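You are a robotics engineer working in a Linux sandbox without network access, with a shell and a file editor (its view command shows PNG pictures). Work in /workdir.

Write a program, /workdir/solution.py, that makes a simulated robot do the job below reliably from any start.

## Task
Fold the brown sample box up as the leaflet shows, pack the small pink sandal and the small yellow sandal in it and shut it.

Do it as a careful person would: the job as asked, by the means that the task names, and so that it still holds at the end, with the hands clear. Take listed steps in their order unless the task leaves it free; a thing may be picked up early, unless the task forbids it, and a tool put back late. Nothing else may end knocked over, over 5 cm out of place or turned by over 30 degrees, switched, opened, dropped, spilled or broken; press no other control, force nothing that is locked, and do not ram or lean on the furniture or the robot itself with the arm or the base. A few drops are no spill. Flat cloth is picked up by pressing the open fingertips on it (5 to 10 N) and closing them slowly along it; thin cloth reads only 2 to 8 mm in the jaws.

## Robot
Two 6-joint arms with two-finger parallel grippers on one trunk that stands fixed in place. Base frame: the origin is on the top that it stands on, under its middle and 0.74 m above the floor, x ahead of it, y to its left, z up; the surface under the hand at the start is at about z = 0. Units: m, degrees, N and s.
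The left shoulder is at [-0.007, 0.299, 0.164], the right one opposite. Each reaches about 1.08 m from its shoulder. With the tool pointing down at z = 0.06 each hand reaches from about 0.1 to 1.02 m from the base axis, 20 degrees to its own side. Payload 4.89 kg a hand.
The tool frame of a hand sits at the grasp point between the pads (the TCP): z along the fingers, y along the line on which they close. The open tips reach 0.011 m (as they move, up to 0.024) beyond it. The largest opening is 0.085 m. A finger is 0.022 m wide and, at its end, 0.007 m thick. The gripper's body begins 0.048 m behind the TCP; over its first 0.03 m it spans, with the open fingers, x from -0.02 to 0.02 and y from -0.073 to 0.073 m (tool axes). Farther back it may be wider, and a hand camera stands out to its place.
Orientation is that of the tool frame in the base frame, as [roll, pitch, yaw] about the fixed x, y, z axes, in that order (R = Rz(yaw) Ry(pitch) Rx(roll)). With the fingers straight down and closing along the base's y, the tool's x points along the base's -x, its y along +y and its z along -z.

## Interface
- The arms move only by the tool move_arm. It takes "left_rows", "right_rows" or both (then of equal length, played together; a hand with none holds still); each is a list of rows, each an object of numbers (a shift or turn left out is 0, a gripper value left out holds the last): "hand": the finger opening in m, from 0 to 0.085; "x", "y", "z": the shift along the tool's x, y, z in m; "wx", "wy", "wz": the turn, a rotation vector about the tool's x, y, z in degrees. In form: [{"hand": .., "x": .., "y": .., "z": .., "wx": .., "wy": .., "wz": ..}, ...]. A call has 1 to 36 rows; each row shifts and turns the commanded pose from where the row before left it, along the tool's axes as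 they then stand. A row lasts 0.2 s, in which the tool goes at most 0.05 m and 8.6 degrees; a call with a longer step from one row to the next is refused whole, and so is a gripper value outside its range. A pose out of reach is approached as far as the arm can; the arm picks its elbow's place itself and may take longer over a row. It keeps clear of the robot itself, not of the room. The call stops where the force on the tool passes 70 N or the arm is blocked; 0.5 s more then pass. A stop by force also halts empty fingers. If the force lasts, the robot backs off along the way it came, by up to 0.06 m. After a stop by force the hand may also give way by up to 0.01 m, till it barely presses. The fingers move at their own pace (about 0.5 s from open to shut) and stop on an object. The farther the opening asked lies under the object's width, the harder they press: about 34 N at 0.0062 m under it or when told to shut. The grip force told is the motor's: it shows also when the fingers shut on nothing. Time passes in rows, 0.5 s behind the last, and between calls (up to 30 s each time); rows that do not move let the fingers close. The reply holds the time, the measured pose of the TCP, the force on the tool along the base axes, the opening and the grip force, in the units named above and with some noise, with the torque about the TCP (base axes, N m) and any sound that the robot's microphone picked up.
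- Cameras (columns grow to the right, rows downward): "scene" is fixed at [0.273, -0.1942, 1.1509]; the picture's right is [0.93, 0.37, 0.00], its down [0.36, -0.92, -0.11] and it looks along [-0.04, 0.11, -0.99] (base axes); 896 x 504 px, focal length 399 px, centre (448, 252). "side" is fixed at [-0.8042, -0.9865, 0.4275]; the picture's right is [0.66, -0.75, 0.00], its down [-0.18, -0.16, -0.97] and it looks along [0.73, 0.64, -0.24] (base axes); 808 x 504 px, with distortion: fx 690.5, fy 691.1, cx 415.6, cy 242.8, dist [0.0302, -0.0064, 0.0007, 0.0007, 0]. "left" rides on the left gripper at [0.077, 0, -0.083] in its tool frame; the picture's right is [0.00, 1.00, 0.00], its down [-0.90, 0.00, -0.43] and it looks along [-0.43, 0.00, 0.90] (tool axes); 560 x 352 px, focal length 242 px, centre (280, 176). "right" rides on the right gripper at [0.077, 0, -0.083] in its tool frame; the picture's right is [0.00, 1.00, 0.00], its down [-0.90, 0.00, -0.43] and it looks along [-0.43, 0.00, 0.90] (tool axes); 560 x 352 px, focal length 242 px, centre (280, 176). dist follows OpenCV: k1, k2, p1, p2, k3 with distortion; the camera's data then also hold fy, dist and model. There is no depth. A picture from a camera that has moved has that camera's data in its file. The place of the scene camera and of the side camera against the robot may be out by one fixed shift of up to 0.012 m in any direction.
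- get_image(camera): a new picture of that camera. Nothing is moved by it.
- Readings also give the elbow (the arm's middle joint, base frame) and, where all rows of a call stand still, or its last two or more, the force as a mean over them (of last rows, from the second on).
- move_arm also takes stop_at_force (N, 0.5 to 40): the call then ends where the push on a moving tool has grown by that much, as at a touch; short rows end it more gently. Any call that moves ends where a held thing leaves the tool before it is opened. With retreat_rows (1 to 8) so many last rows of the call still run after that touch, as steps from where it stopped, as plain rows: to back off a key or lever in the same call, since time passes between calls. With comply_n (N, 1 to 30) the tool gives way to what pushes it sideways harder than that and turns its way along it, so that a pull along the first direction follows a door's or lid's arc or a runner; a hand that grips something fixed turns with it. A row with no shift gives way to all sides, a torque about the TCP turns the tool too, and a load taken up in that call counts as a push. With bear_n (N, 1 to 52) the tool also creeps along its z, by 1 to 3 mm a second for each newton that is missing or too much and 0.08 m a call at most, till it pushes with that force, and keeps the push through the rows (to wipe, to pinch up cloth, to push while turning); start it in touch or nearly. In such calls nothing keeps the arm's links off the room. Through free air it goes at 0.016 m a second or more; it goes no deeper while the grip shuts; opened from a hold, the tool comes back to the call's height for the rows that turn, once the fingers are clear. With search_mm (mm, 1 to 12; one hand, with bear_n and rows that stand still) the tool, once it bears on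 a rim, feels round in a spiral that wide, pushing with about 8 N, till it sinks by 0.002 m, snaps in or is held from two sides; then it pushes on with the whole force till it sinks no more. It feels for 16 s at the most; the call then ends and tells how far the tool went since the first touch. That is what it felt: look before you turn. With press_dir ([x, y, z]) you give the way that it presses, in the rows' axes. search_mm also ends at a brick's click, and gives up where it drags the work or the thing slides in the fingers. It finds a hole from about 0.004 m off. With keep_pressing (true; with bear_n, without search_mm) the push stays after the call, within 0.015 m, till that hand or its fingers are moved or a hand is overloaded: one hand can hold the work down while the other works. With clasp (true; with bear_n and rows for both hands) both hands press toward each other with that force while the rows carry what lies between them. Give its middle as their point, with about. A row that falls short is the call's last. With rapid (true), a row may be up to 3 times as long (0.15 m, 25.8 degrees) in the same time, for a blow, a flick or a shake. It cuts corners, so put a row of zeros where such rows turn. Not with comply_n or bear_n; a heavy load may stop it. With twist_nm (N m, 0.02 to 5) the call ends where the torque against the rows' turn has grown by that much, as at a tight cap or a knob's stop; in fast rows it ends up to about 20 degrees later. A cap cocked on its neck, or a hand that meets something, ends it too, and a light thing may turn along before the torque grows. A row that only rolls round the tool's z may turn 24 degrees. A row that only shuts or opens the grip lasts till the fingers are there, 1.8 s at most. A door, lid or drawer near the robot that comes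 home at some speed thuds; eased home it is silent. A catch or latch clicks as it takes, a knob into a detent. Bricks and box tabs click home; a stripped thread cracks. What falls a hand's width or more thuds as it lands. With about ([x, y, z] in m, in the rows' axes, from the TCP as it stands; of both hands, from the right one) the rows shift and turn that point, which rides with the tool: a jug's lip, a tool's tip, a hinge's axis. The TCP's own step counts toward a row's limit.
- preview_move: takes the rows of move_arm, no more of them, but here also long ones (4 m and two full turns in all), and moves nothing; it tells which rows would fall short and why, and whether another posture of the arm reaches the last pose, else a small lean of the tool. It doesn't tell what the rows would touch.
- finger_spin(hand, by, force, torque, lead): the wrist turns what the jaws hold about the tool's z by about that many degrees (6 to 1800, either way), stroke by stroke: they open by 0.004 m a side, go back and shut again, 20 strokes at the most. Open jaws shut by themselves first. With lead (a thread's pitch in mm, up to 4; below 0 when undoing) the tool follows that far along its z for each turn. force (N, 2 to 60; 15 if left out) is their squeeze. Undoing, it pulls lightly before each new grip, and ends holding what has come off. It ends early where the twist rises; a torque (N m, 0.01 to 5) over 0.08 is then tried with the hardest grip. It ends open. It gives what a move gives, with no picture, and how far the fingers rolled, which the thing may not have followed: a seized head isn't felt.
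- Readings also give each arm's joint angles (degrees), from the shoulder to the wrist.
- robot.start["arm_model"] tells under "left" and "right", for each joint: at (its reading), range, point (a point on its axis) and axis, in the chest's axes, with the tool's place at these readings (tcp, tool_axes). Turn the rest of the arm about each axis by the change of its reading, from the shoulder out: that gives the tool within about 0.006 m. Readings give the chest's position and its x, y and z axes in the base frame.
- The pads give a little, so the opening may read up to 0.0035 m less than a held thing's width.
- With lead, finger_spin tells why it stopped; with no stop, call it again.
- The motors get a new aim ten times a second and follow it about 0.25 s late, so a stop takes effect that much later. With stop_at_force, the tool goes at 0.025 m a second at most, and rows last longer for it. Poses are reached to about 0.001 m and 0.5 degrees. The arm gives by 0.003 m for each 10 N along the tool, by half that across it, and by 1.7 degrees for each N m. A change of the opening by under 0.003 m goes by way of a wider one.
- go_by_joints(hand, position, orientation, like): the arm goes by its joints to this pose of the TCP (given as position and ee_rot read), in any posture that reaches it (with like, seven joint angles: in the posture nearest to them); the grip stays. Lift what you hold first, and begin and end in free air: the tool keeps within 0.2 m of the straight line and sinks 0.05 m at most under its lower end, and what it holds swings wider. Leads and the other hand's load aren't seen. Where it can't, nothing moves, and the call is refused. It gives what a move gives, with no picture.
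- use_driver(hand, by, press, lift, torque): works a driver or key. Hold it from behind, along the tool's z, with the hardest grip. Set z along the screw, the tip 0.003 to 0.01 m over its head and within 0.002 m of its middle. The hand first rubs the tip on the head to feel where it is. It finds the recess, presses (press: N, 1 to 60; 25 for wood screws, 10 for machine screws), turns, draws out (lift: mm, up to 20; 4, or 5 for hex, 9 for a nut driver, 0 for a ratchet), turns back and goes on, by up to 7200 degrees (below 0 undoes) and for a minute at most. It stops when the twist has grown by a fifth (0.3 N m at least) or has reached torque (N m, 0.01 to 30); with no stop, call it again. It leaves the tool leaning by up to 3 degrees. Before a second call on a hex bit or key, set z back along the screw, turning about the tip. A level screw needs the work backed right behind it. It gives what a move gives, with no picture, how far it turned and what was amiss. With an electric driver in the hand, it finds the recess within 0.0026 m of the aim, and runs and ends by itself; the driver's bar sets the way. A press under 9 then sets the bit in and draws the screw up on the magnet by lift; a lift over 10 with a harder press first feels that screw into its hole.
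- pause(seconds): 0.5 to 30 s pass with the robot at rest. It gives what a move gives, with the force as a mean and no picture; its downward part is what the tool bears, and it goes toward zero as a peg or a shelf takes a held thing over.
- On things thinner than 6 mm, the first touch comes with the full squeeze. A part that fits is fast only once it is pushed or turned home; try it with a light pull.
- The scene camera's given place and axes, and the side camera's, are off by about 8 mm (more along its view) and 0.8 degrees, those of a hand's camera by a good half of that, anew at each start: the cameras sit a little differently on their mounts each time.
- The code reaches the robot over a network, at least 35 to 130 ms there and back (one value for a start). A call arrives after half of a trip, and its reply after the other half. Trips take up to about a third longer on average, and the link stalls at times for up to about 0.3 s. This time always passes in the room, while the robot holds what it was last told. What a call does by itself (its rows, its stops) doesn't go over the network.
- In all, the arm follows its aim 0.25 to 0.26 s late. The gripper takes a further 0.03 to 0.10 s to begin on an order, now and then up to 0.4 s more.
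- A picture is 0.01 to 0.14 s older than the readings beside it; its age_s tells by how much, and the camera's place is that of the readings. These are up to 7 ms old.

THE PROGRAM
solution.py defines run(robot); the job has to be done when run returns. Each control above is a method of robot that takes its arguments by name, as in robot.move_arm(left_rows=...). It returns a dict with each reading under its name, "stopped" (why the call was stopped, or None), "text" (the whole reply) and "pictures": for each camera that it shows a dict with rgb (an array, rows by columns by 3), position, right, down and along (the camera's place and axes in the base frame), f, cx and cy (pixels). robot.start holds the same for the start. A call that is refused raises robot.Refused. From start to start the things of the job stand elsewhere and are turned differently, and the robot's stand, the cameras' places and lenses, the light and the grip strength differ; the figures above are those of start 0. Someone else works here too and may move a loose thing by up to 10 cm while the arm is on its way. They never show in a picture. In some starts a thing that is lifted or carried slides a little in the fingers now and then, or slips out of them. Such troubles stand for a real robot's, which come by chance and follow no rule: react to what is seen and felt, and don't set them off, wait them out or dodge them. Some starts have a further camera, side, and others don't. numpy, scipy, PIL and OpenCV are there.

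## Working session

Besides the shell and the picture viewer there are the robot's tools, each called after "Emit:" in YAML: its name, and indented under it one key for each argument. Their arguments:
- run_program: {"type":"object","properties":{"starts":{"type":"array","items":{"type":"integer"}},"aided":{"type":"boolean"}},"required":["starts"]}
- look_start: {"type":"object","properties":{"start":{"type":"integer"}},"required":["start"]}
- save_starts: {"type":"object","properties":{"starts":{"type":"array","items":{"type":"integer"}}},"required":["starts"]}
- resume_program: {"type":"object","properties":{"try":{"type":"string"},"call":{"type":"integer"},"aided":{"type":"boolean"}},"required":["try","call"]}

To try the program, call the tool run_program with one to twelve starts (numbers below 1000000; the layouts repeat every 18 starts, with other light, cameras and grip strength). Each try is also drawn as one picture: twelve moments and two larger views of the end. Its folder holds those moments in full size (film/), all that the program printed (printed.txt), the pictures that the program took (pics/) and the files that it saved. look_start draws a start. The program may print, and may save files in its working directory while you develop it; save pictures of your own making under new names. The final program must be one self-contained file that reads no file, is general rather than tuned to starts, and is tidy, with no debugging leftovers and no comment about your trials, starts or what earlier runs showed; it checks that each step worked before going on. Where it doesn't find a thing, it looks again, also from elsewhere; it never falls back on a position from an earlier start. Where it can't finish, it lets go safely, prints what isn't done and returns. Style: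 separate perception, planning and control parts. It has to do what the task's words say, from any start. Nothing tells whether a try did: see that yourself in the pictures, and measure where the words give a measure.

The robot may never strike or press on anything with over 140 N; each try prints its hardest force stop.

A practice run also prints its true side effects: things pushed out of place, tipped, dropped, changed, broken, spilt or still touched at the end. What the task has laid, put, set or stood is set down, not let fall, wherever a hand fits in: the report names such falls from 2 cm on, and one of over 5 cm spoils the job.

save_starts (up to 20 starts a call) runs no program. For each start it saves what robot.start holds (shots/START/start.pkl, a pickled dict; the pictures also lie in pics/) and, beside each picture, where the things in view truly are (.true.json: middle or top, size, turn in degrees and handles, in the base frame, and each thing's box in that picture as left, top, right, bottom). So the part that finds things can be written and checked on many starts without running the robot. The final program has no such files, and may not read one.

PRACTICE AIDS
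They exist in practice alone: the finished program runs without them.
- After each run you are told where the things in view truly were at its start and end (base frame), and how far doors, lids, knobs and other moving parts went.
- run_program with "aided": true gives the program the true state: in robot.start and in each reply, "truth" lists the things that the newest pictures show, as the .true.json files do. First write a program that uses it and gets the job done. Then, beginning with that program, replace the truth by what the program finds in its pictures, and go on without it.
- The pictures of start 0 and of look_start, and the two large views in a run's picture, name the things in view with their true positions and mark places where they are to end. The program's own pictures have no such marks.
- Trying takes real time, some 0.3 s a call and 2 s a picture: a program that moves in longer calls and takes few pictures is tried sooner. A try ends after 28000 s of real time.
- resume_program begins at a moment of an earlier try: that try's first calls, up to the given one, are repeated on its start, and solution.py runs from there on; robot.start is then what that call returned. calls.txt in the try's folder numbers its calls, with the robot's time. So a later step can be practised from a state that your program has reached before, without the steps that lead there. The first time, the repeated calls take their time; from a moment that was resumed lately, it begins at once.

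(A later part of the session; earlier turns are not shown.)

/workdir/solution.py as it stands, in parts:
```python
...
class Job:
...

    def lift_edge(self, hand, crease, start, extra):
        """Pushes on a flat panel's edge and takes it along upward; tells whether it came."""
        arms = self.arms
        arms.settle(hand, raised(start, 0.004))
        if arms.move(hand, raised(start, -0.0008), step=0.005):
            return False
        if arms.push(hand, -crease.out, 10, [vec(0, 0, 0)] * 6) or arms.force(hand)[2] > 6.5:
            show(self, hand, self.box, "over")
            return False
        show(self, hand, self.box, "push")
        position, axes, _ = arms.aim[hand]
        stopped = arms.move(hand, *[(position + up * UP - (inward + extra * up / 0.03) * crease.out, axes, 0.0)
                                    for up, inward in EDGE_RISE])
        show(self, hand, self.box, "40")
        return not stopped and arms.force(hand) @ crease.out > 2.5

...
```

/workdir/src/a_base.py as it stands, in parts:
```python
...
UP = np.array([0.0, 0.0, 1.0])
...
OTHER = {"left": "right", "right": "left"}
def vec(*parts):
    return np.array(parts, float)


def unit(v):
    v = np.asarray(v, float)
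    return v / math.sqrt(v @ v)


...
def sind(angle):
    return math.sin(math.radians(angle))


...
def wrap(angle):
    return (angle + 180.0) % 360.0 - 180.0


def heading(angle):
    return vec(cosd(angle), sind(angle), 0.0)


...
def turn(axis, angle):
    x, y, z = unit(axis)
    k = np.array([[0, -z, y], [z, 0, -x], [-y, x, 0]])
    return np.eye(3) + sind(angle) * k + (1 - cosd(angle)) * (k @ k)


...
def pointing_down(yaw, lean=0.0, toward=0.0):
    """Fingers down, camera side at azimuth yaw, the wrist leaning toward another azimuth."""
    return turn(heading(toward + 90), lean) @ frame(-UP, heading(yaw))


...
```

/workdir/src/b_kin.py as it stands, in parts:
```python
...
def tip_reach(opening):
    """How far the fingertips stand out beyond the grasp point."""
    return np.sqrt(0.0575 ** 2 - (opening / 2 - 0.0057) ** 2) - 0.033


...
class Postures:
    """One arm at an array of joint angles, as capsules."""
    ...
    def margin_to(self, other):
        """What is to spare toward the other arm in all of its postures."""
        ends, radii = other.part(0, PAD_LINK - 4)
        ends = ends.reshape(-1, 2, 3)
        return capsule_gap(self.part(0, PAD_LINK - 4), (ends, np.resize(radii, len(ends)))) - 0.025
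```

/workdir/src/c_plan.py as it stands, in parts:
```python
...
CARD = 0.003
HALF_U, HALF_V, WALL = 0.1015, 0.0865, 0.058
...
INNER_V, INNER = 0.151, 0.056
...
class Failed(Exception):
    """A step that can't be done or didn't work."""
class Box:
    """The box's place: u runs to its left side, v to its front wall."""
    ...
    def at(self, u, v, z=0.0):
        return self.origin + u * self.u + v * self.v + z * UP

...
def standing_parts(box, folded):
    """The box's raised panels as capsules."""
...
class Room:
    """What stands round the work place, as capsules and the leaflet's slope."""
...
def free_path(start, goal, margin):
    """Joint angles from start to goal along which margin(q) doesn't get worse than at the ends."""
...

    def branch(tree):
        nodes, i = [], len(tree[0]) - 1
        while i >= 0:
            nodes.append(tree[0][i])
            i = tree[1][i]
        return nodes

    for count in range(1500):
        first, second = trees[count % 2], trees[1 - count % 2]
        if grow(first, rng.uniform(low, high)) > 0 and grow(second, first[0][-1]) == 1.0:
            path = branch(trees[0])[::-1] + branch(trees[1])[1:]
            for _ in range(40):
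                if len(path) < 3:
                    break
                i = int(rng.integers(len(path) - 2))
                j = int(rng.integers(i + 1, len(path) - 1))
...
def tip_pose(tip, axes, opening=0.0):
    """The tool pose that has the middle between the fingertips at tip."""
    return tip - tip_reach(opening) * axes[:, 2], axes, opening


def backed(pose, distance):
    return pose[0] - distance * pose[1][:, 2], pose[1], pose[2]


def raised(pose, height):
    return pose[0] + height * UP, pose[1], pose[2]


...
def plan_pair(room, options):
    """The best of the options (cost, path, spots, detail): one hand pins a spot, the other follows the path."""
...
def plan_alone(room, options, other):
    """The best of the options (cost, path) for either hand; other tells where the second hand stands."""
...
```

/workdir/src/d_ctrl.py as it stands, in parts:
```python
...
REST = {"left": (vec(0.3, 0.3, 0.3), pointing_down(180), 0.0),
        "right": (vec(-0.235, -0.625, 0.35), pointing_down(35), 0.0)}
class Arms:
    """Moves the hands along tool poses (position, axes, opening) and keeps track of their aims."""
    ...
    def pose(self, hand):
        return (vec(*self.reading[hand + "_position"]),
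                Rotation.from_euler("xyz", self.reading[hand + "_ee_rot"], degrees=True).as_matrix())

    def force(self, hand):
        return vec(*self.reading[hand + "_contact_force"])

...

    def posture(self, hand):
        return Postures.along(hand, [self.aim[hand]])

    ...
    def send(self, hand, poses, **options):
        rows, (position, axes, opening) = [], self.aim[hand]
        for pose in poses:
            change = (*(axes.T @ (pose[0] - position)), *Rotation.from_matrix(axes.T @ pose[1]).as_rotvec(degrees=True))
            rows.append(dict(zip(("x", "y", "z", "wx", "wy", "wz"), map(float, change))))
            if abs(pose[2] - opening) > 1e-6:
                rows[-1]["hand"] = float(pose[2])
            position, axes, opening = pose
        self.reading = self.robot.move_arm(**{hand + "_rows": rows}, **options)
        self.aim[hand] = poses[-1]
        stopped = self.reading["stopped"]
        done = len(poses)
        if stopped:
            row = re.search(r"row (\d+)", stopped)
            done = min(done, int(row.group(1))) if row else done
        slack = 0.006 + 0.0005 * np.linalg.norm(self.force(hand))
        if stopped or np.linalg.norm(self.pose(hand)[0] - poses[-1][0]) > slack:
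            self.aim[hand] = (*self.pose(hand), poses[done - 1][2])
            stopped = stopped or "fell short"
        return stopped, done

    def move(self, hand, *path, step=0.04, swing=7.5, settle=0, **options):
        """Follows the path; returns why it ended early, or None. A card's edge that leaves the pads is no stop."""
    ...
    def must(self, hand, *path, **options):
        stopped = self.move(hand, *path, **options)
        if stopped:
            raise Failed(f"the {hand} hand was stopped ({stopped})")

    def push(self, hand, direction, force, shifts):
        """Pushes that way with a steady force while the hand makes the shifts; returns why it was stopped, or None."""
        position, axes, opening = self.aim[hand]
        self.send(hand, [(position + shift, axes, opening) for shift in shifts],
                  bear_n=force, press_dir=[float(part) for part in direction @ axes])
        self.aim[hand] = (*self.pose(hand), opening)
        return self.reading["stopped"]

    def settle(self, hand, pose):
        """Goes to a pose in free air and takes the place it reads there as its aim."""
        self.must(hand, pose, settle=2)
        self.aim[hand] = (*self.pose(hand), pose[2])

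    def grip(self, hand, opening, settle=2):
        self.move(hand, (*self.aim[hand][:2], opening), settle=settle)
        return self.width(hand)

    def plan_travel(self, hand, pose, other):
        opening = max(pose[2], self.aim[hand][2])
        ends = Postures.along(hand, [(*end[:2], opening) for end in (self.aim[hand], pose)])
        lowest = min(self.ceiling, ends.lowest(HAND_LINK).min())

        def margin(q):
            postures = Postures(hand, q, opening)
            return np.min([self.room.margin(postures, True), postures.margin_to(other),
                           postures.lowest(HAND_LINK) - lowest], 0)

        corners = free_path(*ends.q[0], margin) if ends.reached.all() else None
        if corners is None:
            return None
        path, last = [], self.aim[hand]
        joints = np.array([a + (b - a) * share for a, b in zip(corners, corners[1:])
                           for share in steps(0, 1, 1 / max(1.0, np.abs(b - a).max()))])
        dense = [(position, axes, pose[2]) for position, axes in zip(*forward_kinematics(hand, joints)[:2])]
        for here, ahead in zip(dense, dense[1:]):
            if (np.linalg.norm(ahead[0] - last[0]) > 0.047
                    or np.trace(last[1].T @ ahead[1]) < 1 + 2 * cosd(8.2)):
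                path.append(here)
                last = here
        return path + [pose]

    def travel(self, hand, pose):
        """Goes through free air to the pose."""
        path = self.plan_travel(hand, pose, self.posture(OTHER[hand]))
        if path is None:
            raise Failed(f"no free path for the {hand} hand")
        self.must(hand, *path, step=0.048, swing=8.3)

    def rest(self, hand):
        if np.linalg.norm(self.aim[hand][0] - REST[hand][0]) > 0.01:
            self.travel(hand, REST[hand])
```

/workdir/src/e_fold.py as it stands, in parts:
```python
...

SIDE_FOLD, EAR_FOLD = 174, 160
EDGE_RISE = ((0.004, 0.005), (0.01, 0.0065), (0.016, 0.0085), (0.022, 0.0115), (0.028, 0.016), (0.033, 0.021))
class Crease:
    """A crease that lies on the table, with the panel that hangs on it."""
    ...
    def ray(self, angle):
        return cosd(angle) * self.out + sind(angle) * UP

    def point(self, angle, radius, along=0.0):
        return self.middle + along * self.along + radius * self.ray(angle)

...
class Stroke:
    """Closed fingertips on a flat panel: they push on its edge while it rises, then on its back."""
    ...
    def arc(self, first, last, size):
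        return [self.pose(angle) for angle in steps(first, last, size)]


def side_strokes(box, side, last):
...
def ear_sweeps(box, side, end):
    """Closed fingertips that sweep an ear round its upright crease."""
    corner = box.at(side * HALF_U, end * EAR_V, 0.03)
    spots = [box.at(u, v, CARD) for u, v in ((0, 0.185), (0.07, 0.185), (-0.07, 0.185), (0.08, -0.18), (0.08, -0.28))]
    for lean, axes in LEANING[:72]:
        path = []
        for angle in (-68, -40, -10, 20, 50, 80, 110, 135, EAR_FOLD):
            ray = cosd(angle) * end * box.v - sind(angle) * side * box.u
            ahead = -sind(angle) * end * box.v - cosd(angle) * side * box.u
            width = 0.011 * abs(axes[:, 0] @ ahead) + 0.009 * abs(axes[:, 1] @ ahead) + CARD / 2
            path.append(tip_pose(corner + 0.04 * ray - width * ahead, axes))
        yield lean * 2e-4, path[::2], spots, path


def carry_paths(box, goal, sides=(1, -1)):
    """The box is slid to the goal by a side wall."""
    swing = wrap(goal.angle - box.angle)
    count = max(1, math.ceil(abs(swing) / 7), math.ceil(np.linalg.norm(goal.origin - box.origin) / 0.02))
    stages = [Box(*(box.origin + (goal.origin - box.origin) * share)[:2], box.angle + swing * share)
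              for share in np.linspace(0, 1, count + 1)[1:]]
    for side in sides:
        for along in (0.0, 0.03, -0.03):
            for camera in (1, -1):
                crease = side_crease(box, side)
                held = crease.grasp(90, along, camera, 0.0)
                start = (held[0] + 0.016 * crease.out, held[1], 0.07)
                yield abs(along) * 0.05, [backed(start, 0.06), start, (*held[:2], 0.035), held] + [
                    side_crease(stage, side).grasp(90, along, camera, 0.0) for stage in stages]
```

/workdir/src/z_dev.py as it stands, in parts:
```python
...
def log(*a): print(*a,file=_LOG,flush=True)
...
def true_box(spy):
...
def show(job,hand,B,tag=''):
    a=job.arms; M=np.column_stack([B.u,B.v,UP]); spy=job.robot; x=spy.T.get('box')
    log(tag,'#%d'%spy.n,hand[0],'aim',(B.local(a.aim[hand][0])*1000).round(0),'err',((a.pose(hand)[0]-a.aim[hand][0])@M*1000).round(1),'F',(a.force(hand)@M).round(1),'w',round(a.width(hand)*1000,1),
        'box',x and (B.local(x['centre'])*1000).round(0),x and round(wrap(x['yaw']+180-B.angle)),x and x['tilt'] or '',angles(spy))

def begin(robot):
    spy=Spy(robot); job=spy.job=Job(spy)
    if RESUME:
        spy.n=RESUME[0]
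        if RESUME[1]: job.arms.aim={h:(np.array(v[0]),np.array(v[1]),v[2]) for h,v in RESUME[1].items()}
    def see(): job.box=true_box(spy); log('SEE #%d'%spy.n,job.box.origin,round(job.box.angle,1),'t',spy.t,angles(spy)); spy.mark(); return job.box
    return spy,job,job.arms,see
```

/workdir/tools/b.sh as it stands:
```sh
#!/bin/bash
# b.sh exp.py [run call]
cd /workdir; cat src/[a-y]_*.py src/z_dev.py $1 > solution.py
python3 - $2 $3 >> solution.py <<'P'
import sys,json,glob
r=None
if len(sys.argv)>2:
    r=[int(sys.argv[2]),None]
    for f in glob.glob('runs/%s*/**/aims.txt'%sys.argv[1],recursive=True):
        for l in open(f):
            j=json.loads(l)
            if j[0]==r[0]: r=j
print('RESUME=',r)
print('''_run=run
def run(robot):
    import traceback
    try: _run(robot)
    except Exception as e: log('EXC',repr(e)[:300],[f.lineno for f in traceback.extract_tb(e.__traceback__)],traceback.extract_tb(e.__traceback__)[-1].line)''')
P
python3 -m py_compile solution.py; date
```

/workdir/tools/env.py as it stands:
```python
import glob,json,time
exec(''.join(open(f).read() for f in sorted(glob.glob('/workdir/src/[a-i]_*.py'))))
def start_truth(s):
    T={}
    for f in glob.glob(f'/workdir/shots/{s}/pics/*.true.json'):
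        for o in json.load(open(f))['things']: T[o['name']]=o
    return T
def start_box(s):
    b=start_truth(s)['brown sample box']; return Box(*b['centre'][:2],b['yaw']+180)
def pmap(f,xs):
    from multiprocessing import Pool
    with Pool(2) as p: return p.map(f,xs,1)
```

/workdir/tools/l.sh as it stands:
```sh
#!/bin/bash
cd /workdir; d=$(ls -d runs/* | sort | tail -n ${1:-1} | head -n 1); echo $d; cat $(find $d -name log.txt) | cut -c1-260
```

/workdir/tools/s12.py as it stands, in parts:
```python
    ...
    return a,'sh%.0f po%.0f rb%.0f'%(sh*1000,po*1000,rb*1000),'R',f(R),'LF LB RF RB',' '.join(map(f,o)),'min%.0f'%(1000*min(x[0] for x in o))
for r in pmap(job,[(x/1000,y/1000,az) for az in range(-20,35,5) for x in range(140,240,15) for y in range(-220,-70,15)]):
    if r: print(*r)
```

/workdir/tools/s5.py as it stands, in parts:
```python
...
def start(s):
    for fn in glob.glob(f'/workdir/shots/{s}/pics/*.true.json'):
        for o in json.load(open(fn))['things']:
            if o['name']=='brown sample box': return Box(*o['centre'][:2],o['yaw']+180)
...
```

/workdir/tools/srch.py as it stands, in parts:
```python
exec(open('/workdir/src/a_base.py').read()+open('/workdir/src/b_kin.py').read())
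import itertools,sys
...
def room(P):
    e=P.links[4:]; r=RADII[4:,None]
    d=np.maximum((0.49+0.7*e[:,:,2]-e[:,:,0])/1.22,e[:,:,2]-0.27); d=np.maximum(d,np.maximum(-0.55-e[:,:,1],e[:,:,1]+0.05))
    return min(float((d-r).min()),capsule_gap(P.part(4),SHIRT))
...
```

```bash
cd /workdir; python3 - <<'P'
p='/workdir/src/e_fold.py'; s=open(p).read()
s=s.replace('''    spots = [box.at(u, v, CARD) for u, v in ((0, 0.185), (0.07, 0.185), (-0.07, 0.185), (0.08, -0.18), (0.08, -0.28))]
''','''    spots = [box.at(u, v, CARD) for u, v in ((0, 0.185), (0.07, 0.185), (-0.07, 0.185), (-side * 0.03, -end * 0.03),
                                             (0, -0.18), (0.08, -0.18), (0.08, -0.28))]
''')
s=s.replace('''def carry_paths''','''def front_rolls(box):
    """The inner wall is raised and pushed on till the front wall stands; then the jaws roll it in."""
    crease = Crease(box.at(0, INNER_V - 0.002), box.v, WALL)
    for along in (0.0, 0.02, -0.02):
        spots = [box.at(u, v, CARD) for u in (0.0, 0.035, -0.035) for v in (-0.03, -0.05)]
        for yaw in (90, -90):
            stroke = Stroke(crease, along, yaw, 0)
            rise, roll = [], []
            for front, hook, radius in ((0, 100, 0.032), (20, 92, 0.032), (45, 85, 0.032), (70, 80, 0.033),
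                                        (88, 80, 0.035), (90, 86, 0.04)):
                fold = Crease(box.at(0, HALF_V), box.v, 0).point(front, INNER_V - 0.002 - HALF_V, along)
                tip = fold + radius * crease.ray(front + hook) + CARD / 2 * crease.ray(front + hook - 90)
                rise.append(tip_pose(tip + 0.007 * box.v, stroke.axes))
            for inner, outer, z in ((0.052, 0.08, 0.068), (0.052, 0.115, 0.068), (0.052, 0.115, 0.054),
                                    (0.052, 0.09, 0.05), (0.056, 0.088, 0.04), (0.063, 0.088, 0.03),
                                    (0.072, 0.088, 0.025)):
                roll.append(tip_pose(box.at(0, (inner + outer) / 2, z) + along * crease.along, stroke.axes, outer - inner))
            path = [raised(stroke.start, 0.09), stroke.start, rise[2], rise[-1], roll[2], roll[-1]]
            yield abs(along) * 0.1, path, spots, (stroke, rise, roll)


def carry_paths''')
open(p,'w').write(s)
P
cat > tools/s13.py <<'P'
import os; os.environ['OPENBLAS_NUM_THREADS']='1'
exec(open('/workdir/tools/env.py').read())
f=lambda b:'%3.0f%s'%(b[0]*1000,b[1][0][0]) if b[1] else '  - '
def job(a):
    B=Box(*a); room=Room(); o=[]
    d=lambda c,ps:min(np.linalg.norm(B.at(*p)[:2]-c) for p in ps)
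    sh=d((0.43,-0.019),((.1,.15),(.1,.207),(.1,.083)))-0.125
    po=d((0,0),[(-.1,v) for v in (0,.03,.06,.09,.12,.15,.18,.21)])-0.052
    rb=d((0.06,-0.42),[(-.1015,-.09),(-.05,-.1)])-0.095
    if sh<0.01 or po<0.01 or rb<0.01: return
    room.walls=standing_parts(B,{('side',1),('side',-1)}|{('ear',s,e) for s in (1,-1) for e in (1,-1)})
    R=plan_pair(room,front_rolls(B))
    if R[0]<0.008: return
    room.walls=standing_parts(B,{('side',1),('side',-1)})
    for s in (1,-1):
        for e in (1,-1): o.append(plan_pair(room,ear_sweeps(B,s,e)))
    return a,'sh%.0f po%.0f rb%.0f'%(sh*1000,po*1000,rb*1000),'front',f(R),'LF LB RF RB',' '.join(map(f,o)),'min%.0f'%(1000*min(x[0] for x in o))
for r in pmap(job,[(x/1000,y/1000,az) for az in range(-10,45,10) for x in range(160,260,20) for y in range(-210,-100,20)]):
    if r: print(*r)
P
time python3 tools/s13.py; sed -i 's/for az in range(-20,35,5) for x in range(140,240,15) for y in range(-220,-70,15)/for az in (26,30,34,38) for x in range(170,240,15) for y in range(-140,-95,10)/' tools/s12.py; python3 tools/s12.py
```

```text
(0.16, -0.21, -10) sh11 po42 rb30 front  11l LF LB RF RB  28r  16r  17l   -  min-5
(0.16, -0.19, -10) sh11 po39 rb49 front  14l LF LB RF RB  22r  20r  11l   8l min8
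(0.16, -0.17, -10) sh15 po36 rb69 front  17l LF LB RF RB  13r  25r   1r   3l min1
(0.16, -0.15, -10) sh20 po32 rb88 front  17l LF LB RF RB   8r  27r   -   15r min-5
(0.16, -0.13, -10) sh22 po29 rb108 front  15l LF LB RF RB  -0r  27r   -   22r min-5
(0.16, -0.11, -10) sh26 po25 rb128 front  14l LF LB RF RB   -   27r   -   27r min-5
(0.18, -0.21, 0) sh26 po28 rb26 front  13l LF LB RF RB  20l  27r  27r   -  min-5
(0.18, -0.19, 0) sh26 po29 rb46 front  13l LF LB RF RB  11r  27r  24r  -3l min-3
(0.18, -0.17, 0) sh25 po29 rb66 front  14l LF LB RF RB  -0r  27r  12r  -5l min-5
(0.18, -0.15, 0) sh26 po28 rb86 front  17l LF LB RF RB   -   27r  -1r   1r min-5
(0.18, -0.13, 0) sh28 po29 rb106 front  17l LF LB RF RB   -   27r   -   16r min-5
(0.18, -0.11, 0) sh25 po29 rb126 front  17l LF LB RF RB   -   19l   -   23r min-5
(0.2, -0.21, 10) sh35 po16 rb23 front  16l LF LB RF RB   7l  16l  24r   -  min-5
(0.2, -0.19, 10) sh33 po13 rb41 front  16l LF LB RF RB  -5l  23l  26r   -  min-5
(0.2, -0.17, 10) sh30 po16 rb59 front  16l LF LB RF RB   -   17l  27r   -  min-5
(0.2, -0.15, 10) sh24 po19 rb78 front  16l LF LB RF RB   -   30r  15r   -  min-5
(0.2, -0.13, 10) sh21 po23 rb97 front  16l LF LB RF RB   -   30r   3r   7r min-5
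(0.2, -0.11, 10) sh21 po26 rb116 front  16l LF LB RF RB   -   30r   -   17r min-5
(0.22, -0.21, 10) sh15 po36 rb33 front  16l LF LB RF RB   -   21l  17l   -  min-5
(0.22, -0.19, 10) sh13 po33 rb50 front  16l LF LB RF RB   -   20l  23r   -  min-5
(0.22, -0.17, 10) sh11 po35 rb67 front  16l LF LB RF RB   -   30r  28r   -  min-5
(0.22, -0.21, 20) sh40 po20 rb37 front  15l LF LB RF RB  -4r  20l  27r   -  min-5
(0.22, -0.13, 20) sh19 po12 rb101 front  16l LF LB RF RB   -   25l  18l   9r min-5
(0.22, -0.11, 20) sh21 po17 rb118 front  16l LF LB RF RB   -    7r  11r  19r min-5
(0.24, -0.21, 20) sh22 po36 rb52 front  15l LF LB RF RB   -   30r  27r   -  min-5
(0.24, -0.19, 20) sh13 po27 rb65 front  16l LF LB RF RB   -   30r  27r  -1l min-5
(0.2, -0.21, 30) sh72 po27 rb32 front   9l LF LB RF RB  20r  27l  27r   -  min-5
(0.22, -0.21, 30) sh54 po31 rb48 front  14l LF LB RF RB  11r  30r  27r   -  min-5
(0.22, -0.19, 30) sh47 po13 rb60 front  14l LF LB RF RB   6r  30r  27r   -  min-5
(0.24, -0.21, 30) sh36 po40 rb64 front  14l LF LB RF RB   -   30r  27r   1l min-5
(0.24, -0.19, 30) sh28 po24 rb75 front  15l LF LB RF RB   -   30r  27r  -5l min-5
(0.24, -0.19, 40) sh47 po46 rb92 front  12l LF LB RF RB  10r  20l  27r  16l min10
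(0.24, -0.17, 40) sh43 po27 rb103 front  15l LF LB RF RB  10r   1r  27r  15l min1
(0.185, -0.14, 26) sh58 po12 rb8 R  15r LF LB RF RB  29l  29r  21r   -  min-5
(0.185, -0.13, 26) sh61 po3 rb17 R  15r LF LB RF RB  29l  22l  13l  -2r min-2
(0.2, -0.14, 26) sh44 po19 rb16 R  12r LF LB RF RB  14l  24l  27r   -  min-5
(0.2, -0.13, 26) sh47 po10 rb25 R  15r LF LB RF RB  14l  15r  19r  -0r min-0
(0.215, -0.14, 26) sh30 po26 rb23 R  10r LF LB RF RB  -0l  19r  30r   7l min-0
(0.215, -0.13, 26) sh34 po17 rb32 R  15r LF LB RF RB  -0l   9r  26r  12l min-0
(0.215, -0.12, 26) sh37 po7 rb40 R  15r LF LB RF RB  -0r   0l  19l  17l min-0
(0.23, -0.14, 26) sh16 po32 rb32 R   9r LF LB RF RB   -   15l  30r  17l min-5
(0.23, -0.13, 26) sh20 po23 rb40 R  15r LF LB RF RB   -    5r  29r  17l min-5
(0.23, -0.12, 26) sh23 po14 rb48 R  15r LF LB RF RB   -   -4r  27r  17l min-5
(0.23, -0.11, 26) sh24 po6 rb57 R  15r LF LB RF RB   -    -   21r  17l min-5
(0.17, -0.13, 30) sh89 po6 rb12 R  15r LF LB RF RB  17r  21l  14r   -  min-5
(0.185, -0.13, 30) sh75 po10 rb18 R  12r LF LB RF RB  18r  12l  20r  -3r min-3
(0.2, -0.13, 30) sh60 po18 rb26 R  10r LF LB RF RB  24l   5r  27r   6l min5
(0.2, -0.12, 30) sh61 po9 rb34 R  15r LF LB RF RB  24l  -4r  18r   8l min-4
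(0.215, -0.12, 30) sh46 po17 rb42 R  15r LF LB RF RB   9r   -   25r  17r min-5
(0.215, -0.11, 30) sh48 po9 rb51 R  15r LF LB RF RB   9r   -   18l  20r min-5
(0.23, -0.12, 30) sh31 po24 rb51 R  15r LF LB RF RB   -    -   28r  19r min-5
(0.23, -0.11, 30) sh33 po15 rb59 R  15r LF LB RF RB   -    -   19l  16l min-5
(0.23, -0.1, 30) sh35 po7 rb67 R  15r LF LB RF RB  -4l   -   21l  19l min-5
(0.17, -0.12, 34) sh100 po7 rb22 R  12r LF LB RF RB  20r   5l  12r   1r min1
(0.185, -0.12, 34) sh85 po10 rb29 R   9r LF LB RF RB  21r   -   17r   3r min-5
(0.2, -0.11, 34) sh71 po8 rb46 R  15r LF LB RF RB  18r   -   18r  17r min-5
(0.215, -0.11, 34) sh57 po16 rb54 R  14r LF LB RF RB  19l   -   25r  20r min-5
(0.215, -0.1, 34) sh59 po8 rb62 R  16r LF LB RF RB  20l   -   16r  17l min-5
(0.23, -0.11, 34) sh42 po25 rb64 R  13r LF LB RF RB   5l   -   28r  24l min-5
(0.23, -0.1, 34) sh44 po18 rb71 R  16r LF LB RF RB   6r   -   25r  16l min-5
(0.17, -0.11, 38) sh110 po8 rb34 R  10r LF LB RF RB  18r   -   11r   8r min-5
(0.2, -0.1, 38) sh82 po7 rb58 R  13r LF LB RF RB  30l   -   16l  21r min-5
(0.215, -0.1, 38) sh68 po16 rb67 R  11r LF LB RF RB  30l   -   26r  19l min-5
(0.23, -0.1, 38) sh53 po25 rb78 R  11r LF LB RF RB  16l   -   29r  24l min-5
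real	1m1.878s
user	1m22.742s
sys	0m35.465s
```

```bash
cd /workdir; cat > src/f_pack.py <<'P'


# ----------------------------------------------------------------------------------------------
# Planning: the sandals
# ----------------------------------------------------------------------------------------------

SANDAL_LENGTH, SANDAL_WIDTH = 0.136, 0.053


class Sandal:
    """A sandal's middle and the way that its toe points."""

    def __init__(self, x, y, angle):
        self.middle, self.angle = vec(x, y, 0.0), wrap(angle)

    def spine(self):
        reach = (SANDAL_LENGTH - SANDAL_WIDTH) / 2
        return self.middle + np.linspace(-reach, reach, 7)[:, None] * heading(self.angle)

    def grasp(self, flip, lean, opening, height=0.0):
        """The jaws across the waist, their tips just over the ground."""
        axes = turn(heading(self.angle + 90), lean) @ pointing_down(self.angle + flip)
        tip = self.middle + (height + 0.002 + 0.011 * abs(sind(lean))) * UP
        return tip - tip_reach(0.04) * axes[:, 2], axes, opening


def sandal_moves(sandal, goals, height=0.0):
    for cost, goal in goals:
        for flip in (0, 180):
            for lean in (0, 20, -20):
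                pick, place = sandal.grasp(flip, lean, 0.07), goal.grasp(flip, lean, 0.06, height)
                yield cost + abs(lean) * 2e-4, [raised(pick, 0.12), pick, raised(place, 0.12), place]
P
cat > src/j_job.py <<'P'


# ----------------------------------------------------------------------------------------------
# Control: the job
# ----------------------------------------------------------------------------------------------

SIDE_PLACE, FRONT_PLACE = Box(0.205, -0.11, 34), Box(0.2, -0.16, 8)


class Job:
    def __init__(self, robot):
        self.robot, self.room = robot, Room()
        self.arms = Arms(robot, self.room)
        self.box, self.folded = None, set()

    def note(self, *parts):
        self.folded.update(parts)
        self.room.walls = standing_parts(self.box, self.folded)

    @staticmethod
    def need(scored, what):
        if scored[1] is None:
            raise Failed(f"no room to {what}")
        return scored[1]

    def press(self, hand, pose, force):
        arms = self.arms
        arms.travel(hand, backed(pose, 0.08))
        arms.must(hand, raised(pose, 0.004))
        self.bear_down(hand, pose, force)

    def bear_down(self, hand, pose, force):
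        arms = self.arms
        depth = force / 4500
        for _ in range(4):
            arms.must(hand, raised(pose, -depth), step=0.005)
            if arms.force(hand)[2] > force - 4:
                return
            depth += (force - arms.force(hand)[2]) / 2800
        raise Failed("the card isn't felt under the fingertips")

    def take_places(self, hand, start, hold, force):
        """One hand pins the card and the other comes to its start; the right arm has to go first."""
        arms = self.arms
        for first in (False, True):
            try:
                if first:
                    arms.rest("left")
                if hand == "right":
                    arms.travel(hand, start, also=Postures.along("left", [hold, backed(hold, 0.08)]) if False else None)
                    self.press("left", hold, force)
                else:
                    self.press("right", hold, force)
                    arms.travel(hand, start)
                return
            except Blocked:
                if first:
                    raise

    def lift_edge(self, hand, stroke, extra):
        """Pushes on a flat panel's edge and takes it along upward; tells whether it came."""
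        arms, crease = self.arms, stroke.crease
        arms.settle(hand, raised(stroke.start, 0.004))
        if arms.move(hand, raised(stroke.start, -0.0008), step=0.005):
            return False
        if arms.push(hand, -crease.out, 10, [vec(0, 0, 0)] * 6) or arms.force(hand)[2] > 6.5:
            show(self, hand, self.box, "over")
            return False
        position, axes, _ = arms.aim[hand]
        stopped = arms.move(hand, *[(position + up * UP - (inward + extra * up / 0.03) * crease.out, axes, 0.0)
                                    for up, inward in EDGE_RISE])
        show(self, hand, self.box, "40")
        return not stopped and arms.force(hand) @ crease.out > 2.5

    def raise_panel(self, hand, hold, stroke, last):
        arms, holder = self.arms, OTHER[hand]
        self.take_places(hand, raised(stroke.start, 0.09), hold, 40)
        for attempt in range(10):
            if self.lift_edge(hand, stroke, 0.0012 * min(attempt, 4)):
                return arms.must(hand, *stroke.arc(42, last, 7))
            arms.move(hand, raised(stroke.start, max(arms.aim[hand][0][2] - stroke.start[0][2], 0.006)))
            if arms.force(holder)[2] < 25:
                self.bear_down(holder, hold, 40)
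        raise Failed("the fingertips don't catch the panel's edge")

    def fold_side(self, side):
        arms = self.arms
        hand, hold, stroke = self.need(plan_pair(self.room, side_strokes(self.box, side, SIDE_FOLD)), "fold a side")
        self.raise_panel(hand, hold, stroke, SIDE_FOLD)
        show(self, hand, self.box, "deep")
        arms.must(hand, *stroke.arc(SIDE_FOLD, 70, 12), raised(stroke.pose(70), 0.05))
        arms.must(OTHER[hand], backed(hold, 0.08))
        self.note(("side", side))
        show(self, hand, self.box, "free")

    def fold_ear(self, side, end):
        arms = self.arms
        hand, hold, path = self.need(plan_pair(self.room, ear_sweeps(self.box, side, end)), "fold an ear")
        self.take_places(hand, raised(path[0], 0.06), hold, 25)
        arms.must(hand, path[0])
        show(self, hand, self.box, "at")
        arms.must(hand, *path[1:], step=0.02)
        show(self, hand, self.box, "swept")
        arms.must(hand, *path[-2:-6:-1], raised(path[-5], 0.06))
        arms.must(OTHER[hand], backed(hold, 0.08))
        self.note(("ear", side, end))
        show(self, hand, self.box, "free")

    def alone(self, options, what):
        hand, path = self.need(plan_alone(self.room, options, REST), what)
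        self.arms.rest(OTHER[hand])
        self.arms.travel(hand, path[0])
        return hand, path

    def carry(self, goal, sides):
        arms = self.arms
        hand, path = self.alone(carry_paths(self.box, goal, sides), "move the box")
        arms.must(hand, path[1])
        arms.must(hand, path[2], path[3], step=0.008, settle=2)
        show(self, hand, self.box, "shut")
        arms.must(hand, *path[4:], settle=1)
        show(self, hand, goal, "there")
        position, axes, _ = arms.aim[hand]
        out = unit((position - goal.origin) @ goal.u * goal.u)
        clear = (position + 0.016 * out, axes, 0.07)
        arms.must(hand, (position, axes, 0.035), (position, axes, 0.035), clear, clear, backed(clear, 0.07))
        self.box = goal
        self.note()
        show(self, hand, goal, "free")

    def move_sandal(self, sandal, goals, height=0.0):
        arms = self.arms
        hand, (over, pick, above, place) = self.alone(sandal_moves(sandal, goals, height), "move a sandal")
        arms.must(hand, pick)
        width = arms.grip(hand, 0.02, 3)
        show(self, hand, self.box, "gripped")
        arms.must(hand, (*over[:2], 0.02))
        arms.travel(hand, (*above[:2], 0.02))
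        arms.must(hand, raised((*place[:2], 0.02), 0.001), settle=1)
        show(self, hand, self.box, "down")
        arms.grip(hand, width + 0.012)
        arms.must(hand, raised(arms.aim[hand], 0.11))
P
python3 - <<'P'
p='/workdir/src/j_job.py'; s=open(p).read()
a=s.index("        for first in (False, True):"); b=s.index("    def lift_edge")
s=s[:a]+'''        right = start if hand == "right" else backed(hold, 0.08)
        if arms.plan_travel("right", right, arms.posture("left")) is None:
            arms.rest("left")
        if hand == "right":
            arms.travel(hand, start)
            self.press("left", hold, force)
        else:
            self.press("right", hold, force)
            arms.travel(hand, start)

'''+s[b:]
open(p,'w').write(s)
p='/workdir/src/d_ctrl.py'; s=open(p).read()
s=s.replace('''        corners = free_path(*ends.q[0], margin) if ends.reached.all() else None
        if corners is None:''','''        if not ends.reached.all() or ends.margin_to(other)[0, 1] < -0.006:
            return None
        corners = free_path(*ends.q[0], margin)
        if corners is None:''')
open(p,'w').write(s)
p='/workdir/src/c_plan.py'; s=open(p).read()
s=s.replace("range(1500)","range(400)")
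open(p,'w').write(s)
p='/workdir/src/z_dev.py'; s=open(p).read()
s=s[:s.index("def vz(")]
s=s.replace("def see(): job.box=true_box(spy);","def see(*parts): job.box=true_box(spy); job.note(*parts);")
s+='''def true_sandal(spy,c):
    t=spy.T['small %s sandal'%c]; return Sandal(*t['centre'][:2],t['yaw'])
ALL={('side',1),('side',-1)}|{('ear',s,e) for s in (1,-1) for e in (1,-1)}
'''
open(p,'w').write(s)
p='/workdir/src/a_base.py'; s=open(p).read()
open(p,'w').write(s)
P
sed -i 's/SIDE_FOLD, EAR_FOLD = 174, 160/SIDE_FOLD, EAR_FOLD = 168, 160/' src/e_fold.py
cat > exp/x8.py <<'P'
def run(robot):
    spy,job,a,see=begin(robot); box=see()
    job.move_sandal(true_sandal(spy,'yellow'),[(0,Sandal(0.1,0.17,k)) for k in (10,190)])
    log(spy.T.get('small yellow sandal')); see()
    job.fold_side(1); see()
    job.carry(SIDE_PLACE,(1,)); see()
    job.fold_side(-1); see()
    for s,e in ((-1,-1),(-1,1),(1,1)): job.fold_ear(s,e); see()
    job.carry(FRONT_PLACE,(1,-1)); see()
    job.fold_ear(1,-1); see()
P
tools/b.sh exp/x8.py
```

```text
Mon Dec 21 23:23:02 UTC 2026Traceback (most recent call last):
  File "<stdin>", line 26, in <module>
ValueError: substring not found
```

Emit:
run_program:
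  starts: [0]
  aided: true

```text
start 0: the program ran to its end; ended at 0 s after 0 calls; force stops 0; side effects: none; picture: runs/037_start0/film.png
truly, at the start (base frame, m): brown sample box middle [0.153, -0.208, 0.002], turned -178.0 degrees; small pink sandal middle [0.058, 0.243, 0.015], turned 25.0 degrees; brown sample box inside top [0.153, -0.21, 0.003], turned -178.0 degrees; small yellow sandal middle [0.193, 0.066, 0.015], turned -149.0 degrees; box leaflet middle [0.609, -0.33, 0.133], turned -93.0 degrees; grey t-shirt middle [0.43, -0.019, 0.047]; folded teal t-shirt middle [0.467, -0.724, 0.029], turned -89.0 degrees; folded teal t-shirt middle [0.484, -0.719, 0.009], turned -91.0 degrees; brown sample box left lid wing middle [0.28, -0.434, 0.002], turned to 0.0 degrees (shut 90.0, open 0.0); jewel stud middle [0.438, 0.234, 0.022], turned 0.0 degrees; brown sample box left back ear middle [0.287, -0.317, 0.002], turned to 0.0 degrees (shut 90.0, open 0.0); low glitter strap middle [0.524, 0.302, 0.025], turned 0.0 degrees; tall silver strap middle [0.47, 0.302, 0.034], turned 0.0 degrees; brown sample box left front ear middle [0.28, -0.092, 0.002], turned to -0.0 degrees (shut 90.0, open 0.0)
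truly, at the end (base frame, m): brown sample box middle [0.153, -0.208, 0.002], turned -178.0 degrees; small pink sandal middle [0.058, 0.243, 0.015], turned 25.0 degrees; brown sample box inside top [0.153, -0.21, 0.003], turned -178.0 degrees; small yellow sandal middle [0.193, 0.066, 0.015], turned -149.0 degrees; box leaflet middle [0.609, -0.33, 0.133], turned -93.0 degrees; grey t-shirt middle [0.43, -0.019, 0.047]; folded teal t-shirt middle [0.467, -0.724, 0.029], turned -89.0 degrees; folded teal t-shirt middle [0.484, -0.719, 0.009], turned -91.0 degrees; brown sample box left lid wing middle [0.28, -0.434, 0.002], turned to 0.0 degrees (shut 90.0, open 0.0); jewel stud middle [0.438, 0.234, 0.022], turned 0.0 degrees; brown sample box left back ear middle [0.287, -0.317, 0.002], turned to 0.0 degrees (shut 90.0, open 0.0); low glitter strap middle [0.524, 0.302, 0.025], turned 0.0 degrees; tall silver strap middle [0.47, 0.302, 0.034], turned 0.0 degrees; brown sample box left front ear middle [0.28, -0.092, 0.002], turned to -0.0 degrees (shut 90.0, open 0.0)
truly, parts that move: brown sample box left lid wing turns from 90 (shut) to 0 (open) degrees: 0 at the start, 0 to 0 on the way, 0 at the end; brown sample box left back ear turns from 90 (shut) to 0 (open) degrees: 0 at the start, 0 to 0 on the way, 0 at the end; brown sample box left front ear turns from 90 (shut) to 0 (open) degrees: -0 at the start, -0 to -0 on the way, -0 at the end
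```

```bash
cd /workdir; tools/l.sh
```

```text
runs/037_start0
SEE #0 [ 0.153 -0.208  0.   ] 2.0 t 0 
EXC NameError("name 'true_sandal' is not defined") [882, 870] job.move_sandal(true_sandal(spy,'yellow'),[(0,Sandal(0.1,0.17,k)) for k in (10,190)])
```

```bash
cd /workdir; python3 - <<'P'
p='/workdir/src/z_dev.py'; s=open(p).read()
s=s.replace("def see(): job.box=true_box(spy);","def see(*parts): job.box=true_box(spy); job.note(*parts);")
s+='''def true_sandal(spy,c):
    t=spy.T['small %s sandal'%c]; return Sandal(*t['centre'][:2],t['yaw'])
ALL={('side',1),('side',-1)}|{('ear',s,e) for s in (1,-1) for e in (1,-1)}
'''
open(p,'w').write(s)
P
grep -n "400\|margin_to(other)\[" src/*.py; grep -n "right = start" src/j_job.py; tools/b.sh exp/x8.py
```

```text
src/c_plan.py:105:    for count in range(400):
src/d_ctrl.py:111:        if not ends.reached.all() or ends.margin_to(other)[0, 1] < -0.006:
45:        right = start if hand == "right" else backed(hold, 0.08)
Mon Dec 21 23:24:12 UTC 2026
```

Emit:
run_program:
  starts: [0]
  aided: true

```text
start 0: the program ran to its end; ended at 57 s after 23 calls; force stops 0; side effects: none; picture: runs/038_start0/film.png
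truly, at the start (base frame, m): brown sample box middle [0.153, -0.208, 0.002], turned -178.0 degrees; small pink sandal middle [0.058, 0.243, 0.015], turned 25.0 degrees; brown sample box inside top [0.153, -0.21, 0.003], turned -178.0 degrees; small yellow sandal middle [0.193, 0.066, 0.015], turned -149.0 degrees; box leaflet middle [0.609, -0.33, 0.133], turned -93.0 degrees; grey t-shirt middle [0.43, -0.019, 0.047]; folded teal t-shirt middle [0.467, -0.724, 0.029], turned -89.0 degrees; folded teal t-shirt middle [0.484, -0.719, 0.009], turned -91.0 degrees; brown sample box left lid wing middle [0.28, -0.434, 0.002], turned to 0.0 degrees (shut 90.0, open 0.0); jewel stud middle [0.438, 0.234, 0.022], turned 0.0 degrees; brown sample box left back ear middle [0.287, -0.317, 0.002], turned to 0.0 degrees (shut 90.0, open 0.0); low glitter strap middle [0.524, 0.302, 0.025], turned 0.0 degrees; tall silver strap middle [0.47, 0.302, 0.034], turned 0.0 degrees; brown sample box left front ear middle [0.28, -0.092, 0.002], turned to -0.0 degrees (shut 90.0, open 0.0)
truly, at the end (base frame, m): brown sample box middle [0.154, -0.203, 0.002], turned -178.0 degrees; small pink sandal middle [0.058, 0.243, 0.015], turned 25.0 degrees; brown sample box inside top [0.154, -0.205, 0.003], turned -178.0 degrees; small yellow sandal middle [0.102, 0.168, 0.015], turned -170.0 degrees; brown sample box front wall middle [0.15, -0.087, 0.002], turned to 0.0 degrees (shut 90.0, open 0.0); brown sample box wall top middle [0.149, -0.055, 0.002], turned to -0.0 degrees (shut 90.0, open 0.0); brown sample box right front ear middle [0.02, -0.094, 0.002], turned to 0.0 degrees (shut 90.0, open 0.0); brown sample box inner wall middle [0.148, -0.023, 0.002], turned to -0.0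 degrees (shut 90.0, open 0.0); brown sample box right side middle [0.023, -0.207, 0.002], turned to 0.1 degrees (shut 90.0, open 0.0); brown sample box left front ear middle [0.271, -0.091, 0.028], turned to -29.1 degrees (shut 90.0, open 0.0); brown sample box left side middle [0.26, -0.2, 0.03], turned to 80.5 degrees (shut 90.0, open 0.0); brown sample box back wall middle [0.157, -0.319, 0.002], turned to 0.0 degrees (shut 90.0, open 0.0); brown sample box right back ear middle [0.026, -0.32, 0.002], turned to 0.0 degrees (shut 90.0, open 0.0); brown sample box left back ear middle [0.277, -0.309, 0.028], turned to -28.4 degrees (shut 90.0, open 0.0); brown sample box lid middle [0.16, -0.429, 0.002], turned to 0.0 degrees (shut 90.0, open 0.0); brown sample box right lid wing middle [0.041, -0.436, 0.002], turned to 0.1 degrees (shut 90.0, open 0.0)
truly, parts that move: brown sample box left lid wing turns from 90 (shut) to 0 (open) degrees: 0 at the start, 0 to 0 on the way, 0 at the end; brown sample box left back ear turns from 90 (shut) to 0 (open) degrees: 0 at the start, -43.1 to 0 on the way, -28.4 at the end; brown sample box left front ear turns from 90 (shut) to 0 (open) degrees: -0 at the start, -43.1 to -0 on the way, -29.1 at the end; brown sample box inner wall turns from 90 (shut) to 0 (open) degrees: -0 at the start, -0 to -0 on the way, -0 at the end; brown sample box wall top turns from 90 (shut) to 0 (open) degrees: -0 at the start, -0 to -0 on the way, -0 at the end; brown sample box front wall turns from 90 (shut) to 0 (open) degrees: -0 at the start, -0 to -0 on the way, 0 at the end; brown sample box right front ear turns from 90 (shut) to 0 (open) degrees: -0 at the start, -0 to -0 on the way, 0 at the end; brown sample box left side turns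 from 90 (shut) to 0 (open) degrees: 0 at the start, 0 to 152.4 on the way, 80.5 at the end
```

```bash
cd /workdir; tools/l.sh
```

```text
runs/038_start0
SEE #0 [ 0.153 -0.208  0.   ] 2.0 t 0 
gripped #4 l aim [ 56. 276.  27.] err [-1.5 -0.8 -3.1] F [-0.3  0.1 -0.1] w 49.5 box [0. 0. 2.] 0  
down #7 l aim [-32. 381.  28.] err [ 1.2 -2.   0.6] F [-0.4  0.3 -1.6] w 48.9 box [0. 0. 2.] 0  
{'name': 'small yellow sandal', 'centre': [0.102, 0.168, 0.015], 'size': [0.136, 0.053, 0.03], 'yaw': -170.0, 'tilt': 0, 'foot_top_z': [0.0, 0.03]}
SEE #9 [ 0.153 -0.208  0.   ] 1.9 t 19.6 
40 #19 r aim [144.  39.  57.] err [ 4.2 -0.3  4.8] F [16.8 -2.9  9.8] w 0.0 box [-0. -1.  2.] 0  ls=42
deep #20 r aim [69. 40. 34.] err [ 2.6 -0.6 11.2] F [ 4.  -0.4 32. ] w 0.0 box [-0. -1.  1.] 0  lbe=-41 lfe=-41 ls=152
free #22 r aim [125.  40. 125.] err [ 0.8 -1.1 -0.6] F [-0.1  0.7 -0.2] w 0.0 box [1. 5. 2.] 0  lbe=-28 lfe=-29 ls=80
SEE #22 [ 0.154 -0.203  0.   ] 1.9 t 49.9 lbe=-28 lfe=-29 ls=80
EXC Failed('the right hand was stopped (fell short)') [885, 876, 788, 782, 532, 528, 478] raise Failed(f"the {hand} hand was stopped ({stopped})")
```

```bash
cd /workdir; cat runs/038_start0/calls.txt | tail -4; tail -3 runs/038_start0/aims.txt | cut -c1-600; cat runs/038_start0/printed.txt | tail
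```

```text
20 46.0 s move_arm
21 48.8 s move_arm
22 49.9 s move_arm
23 57.1 s move_arm
[21, {"left": [[0.10320278919009548, -0.15608513937153626, 0.006637796853591688], [[-1.0, 1.087421210652728e-16, -7.107300825192972e-17], [1.150345339042335e-16, 0.8290375725550416, -0.5591929034707469], [1.885628172693106e-18, -0.5591929034707469, -0.8290375725550417]], 0.0], "right": [[0.2761890379142155, -0.1638989701739621, 0.1246756433465596], [[0.033094442700816476, -0.9994522289045747, 0.0], [-0.9994522289045747, -0.033094442700816476, 0.0], [0.0, 0.0, -1.0]], 0.0]}]
[22, {"left": [[0.10320278919009548, -0.11134970709387651, 0.0933139772611696], [[-1.0, 1.087421210652728e-16, -7.107300825192972e-17], [1.150345339042335e-16, 0.8290375725550416, -0.5591929034707469], [1.8856281726931057e-18, -0.5591929034707469, -0.8290375725550417]], 0.0], "right": [[0.2761890379142155, -0.1638989701739621, 0.1246756433465596], [[0.033094442700816476, -0.9994522289045747, 0.0], [-0.9994522289045747, -0.033094442700816476, 0.0], [0.0, 0.0, -1.0]], 0.0]}]
[22, {"left": [[0.10320278919009548, -0.11134970709387651, 0.0933139772611696], [[-1.0, 1.087421210652728e-16, -7.107300825192972e-17], [1.150345339042335e-16, 0.8290375725550416, -0.5591929034707469], [1.8856281726931057e-18, -0.5591929034707469, -0.8290375725550417]], 0.0], "right": [[0.2761890379142155, -0.1638989701739621, 0.1246756433465596], [[0.033094442700816476, -0.9994522289045747, 0.0], [-0.9994522289045747, -0.033094442700816476, 0.0], [0.0, 0.0, -1.0]], 0.0]}]
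```

View /workdir/runs/038_start0/film.png

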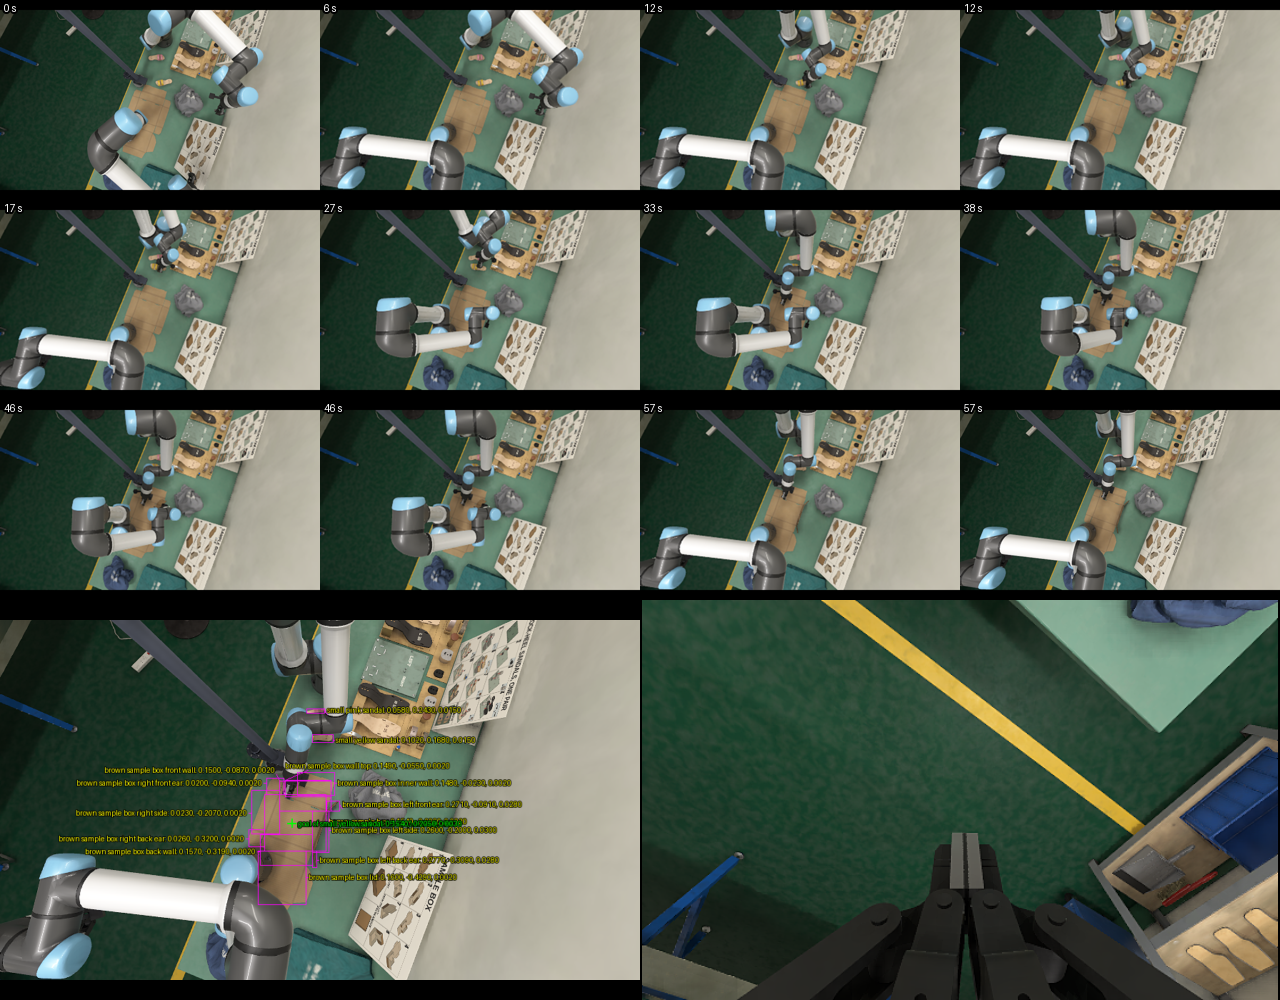

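```bash
cd /workdir; python3 - <<'P'
p='/workdir/src/d_ctrl.py'; s=open(p).read()
s=s.replace('''        slack = 0.006 + 0.0005 * np.linalg.norm(self.force(hand))
        if stopped or np.linalg.norm(self.pose(hand)[0] - poses[-1][0]) > slack:
''','''        if not stopped and not options and self.astray(hand):
            log("astray", self.pose(hand)[0] - self.aim[hand][0], self.force(hand))
            self.reading = self.robot.move_arm(**{hand + "_rows": [{"x": 0.0}] * 2})
            log("then", self.pose(hand)[0] - self.aim[hand][0], self.force(hand))
        if stopped or self.astray(hand):
''')
s=s.replace('''    def posture(self, hand):''','''    def astray(self, hand):
        return np.linalg.norm(self.pose(hand)[0] - self.aim[hand][0]) > 0.006 + 0.0005 * np.linalg.norm(self.force(hand))

    def posture(self, hand):''')
open(p,'w').write(s)
p='/workdir/src/j_job.py'; s=open(p).read()
s=s.replace("arms.must(OTHER[hand], backed(hold, 0.08))","self.unpin(OTHER[hand], hold)")
s=s.replace('''    def take_places(''','''    def unpin(self, hand, pose):
        self.arms.must(hand, raised(pose, 0.002), raised(pose, 0.012), backed(raised(pose, 0.012), 0.068))

    def take_places(''')
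s=s.replace('''        self.raise_panel(hand, hold, stroke, SIDE_FOLD)
''','''        self.raise_panel(hand, hold, stroke, 140)
        arms.must(hand, *stroke.arc(140, SIDE_FOLD, 3), settle=4)
''')
open(p,'w').write(s)
P
sed -i 's/SIDE_FOLD, EAR_FOLD = 168, 160/SIDE_FOLD, EAR_FOLD = 174, 160/' src/e_fold.py
sed -i 's/    job.move_sandal(true.*//; s/    log(spy.T.get(.small.*//' exp/x8.py; tools/b.sh exp/x8.py 038 9
```

```text
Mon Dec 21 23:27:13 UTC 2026
```

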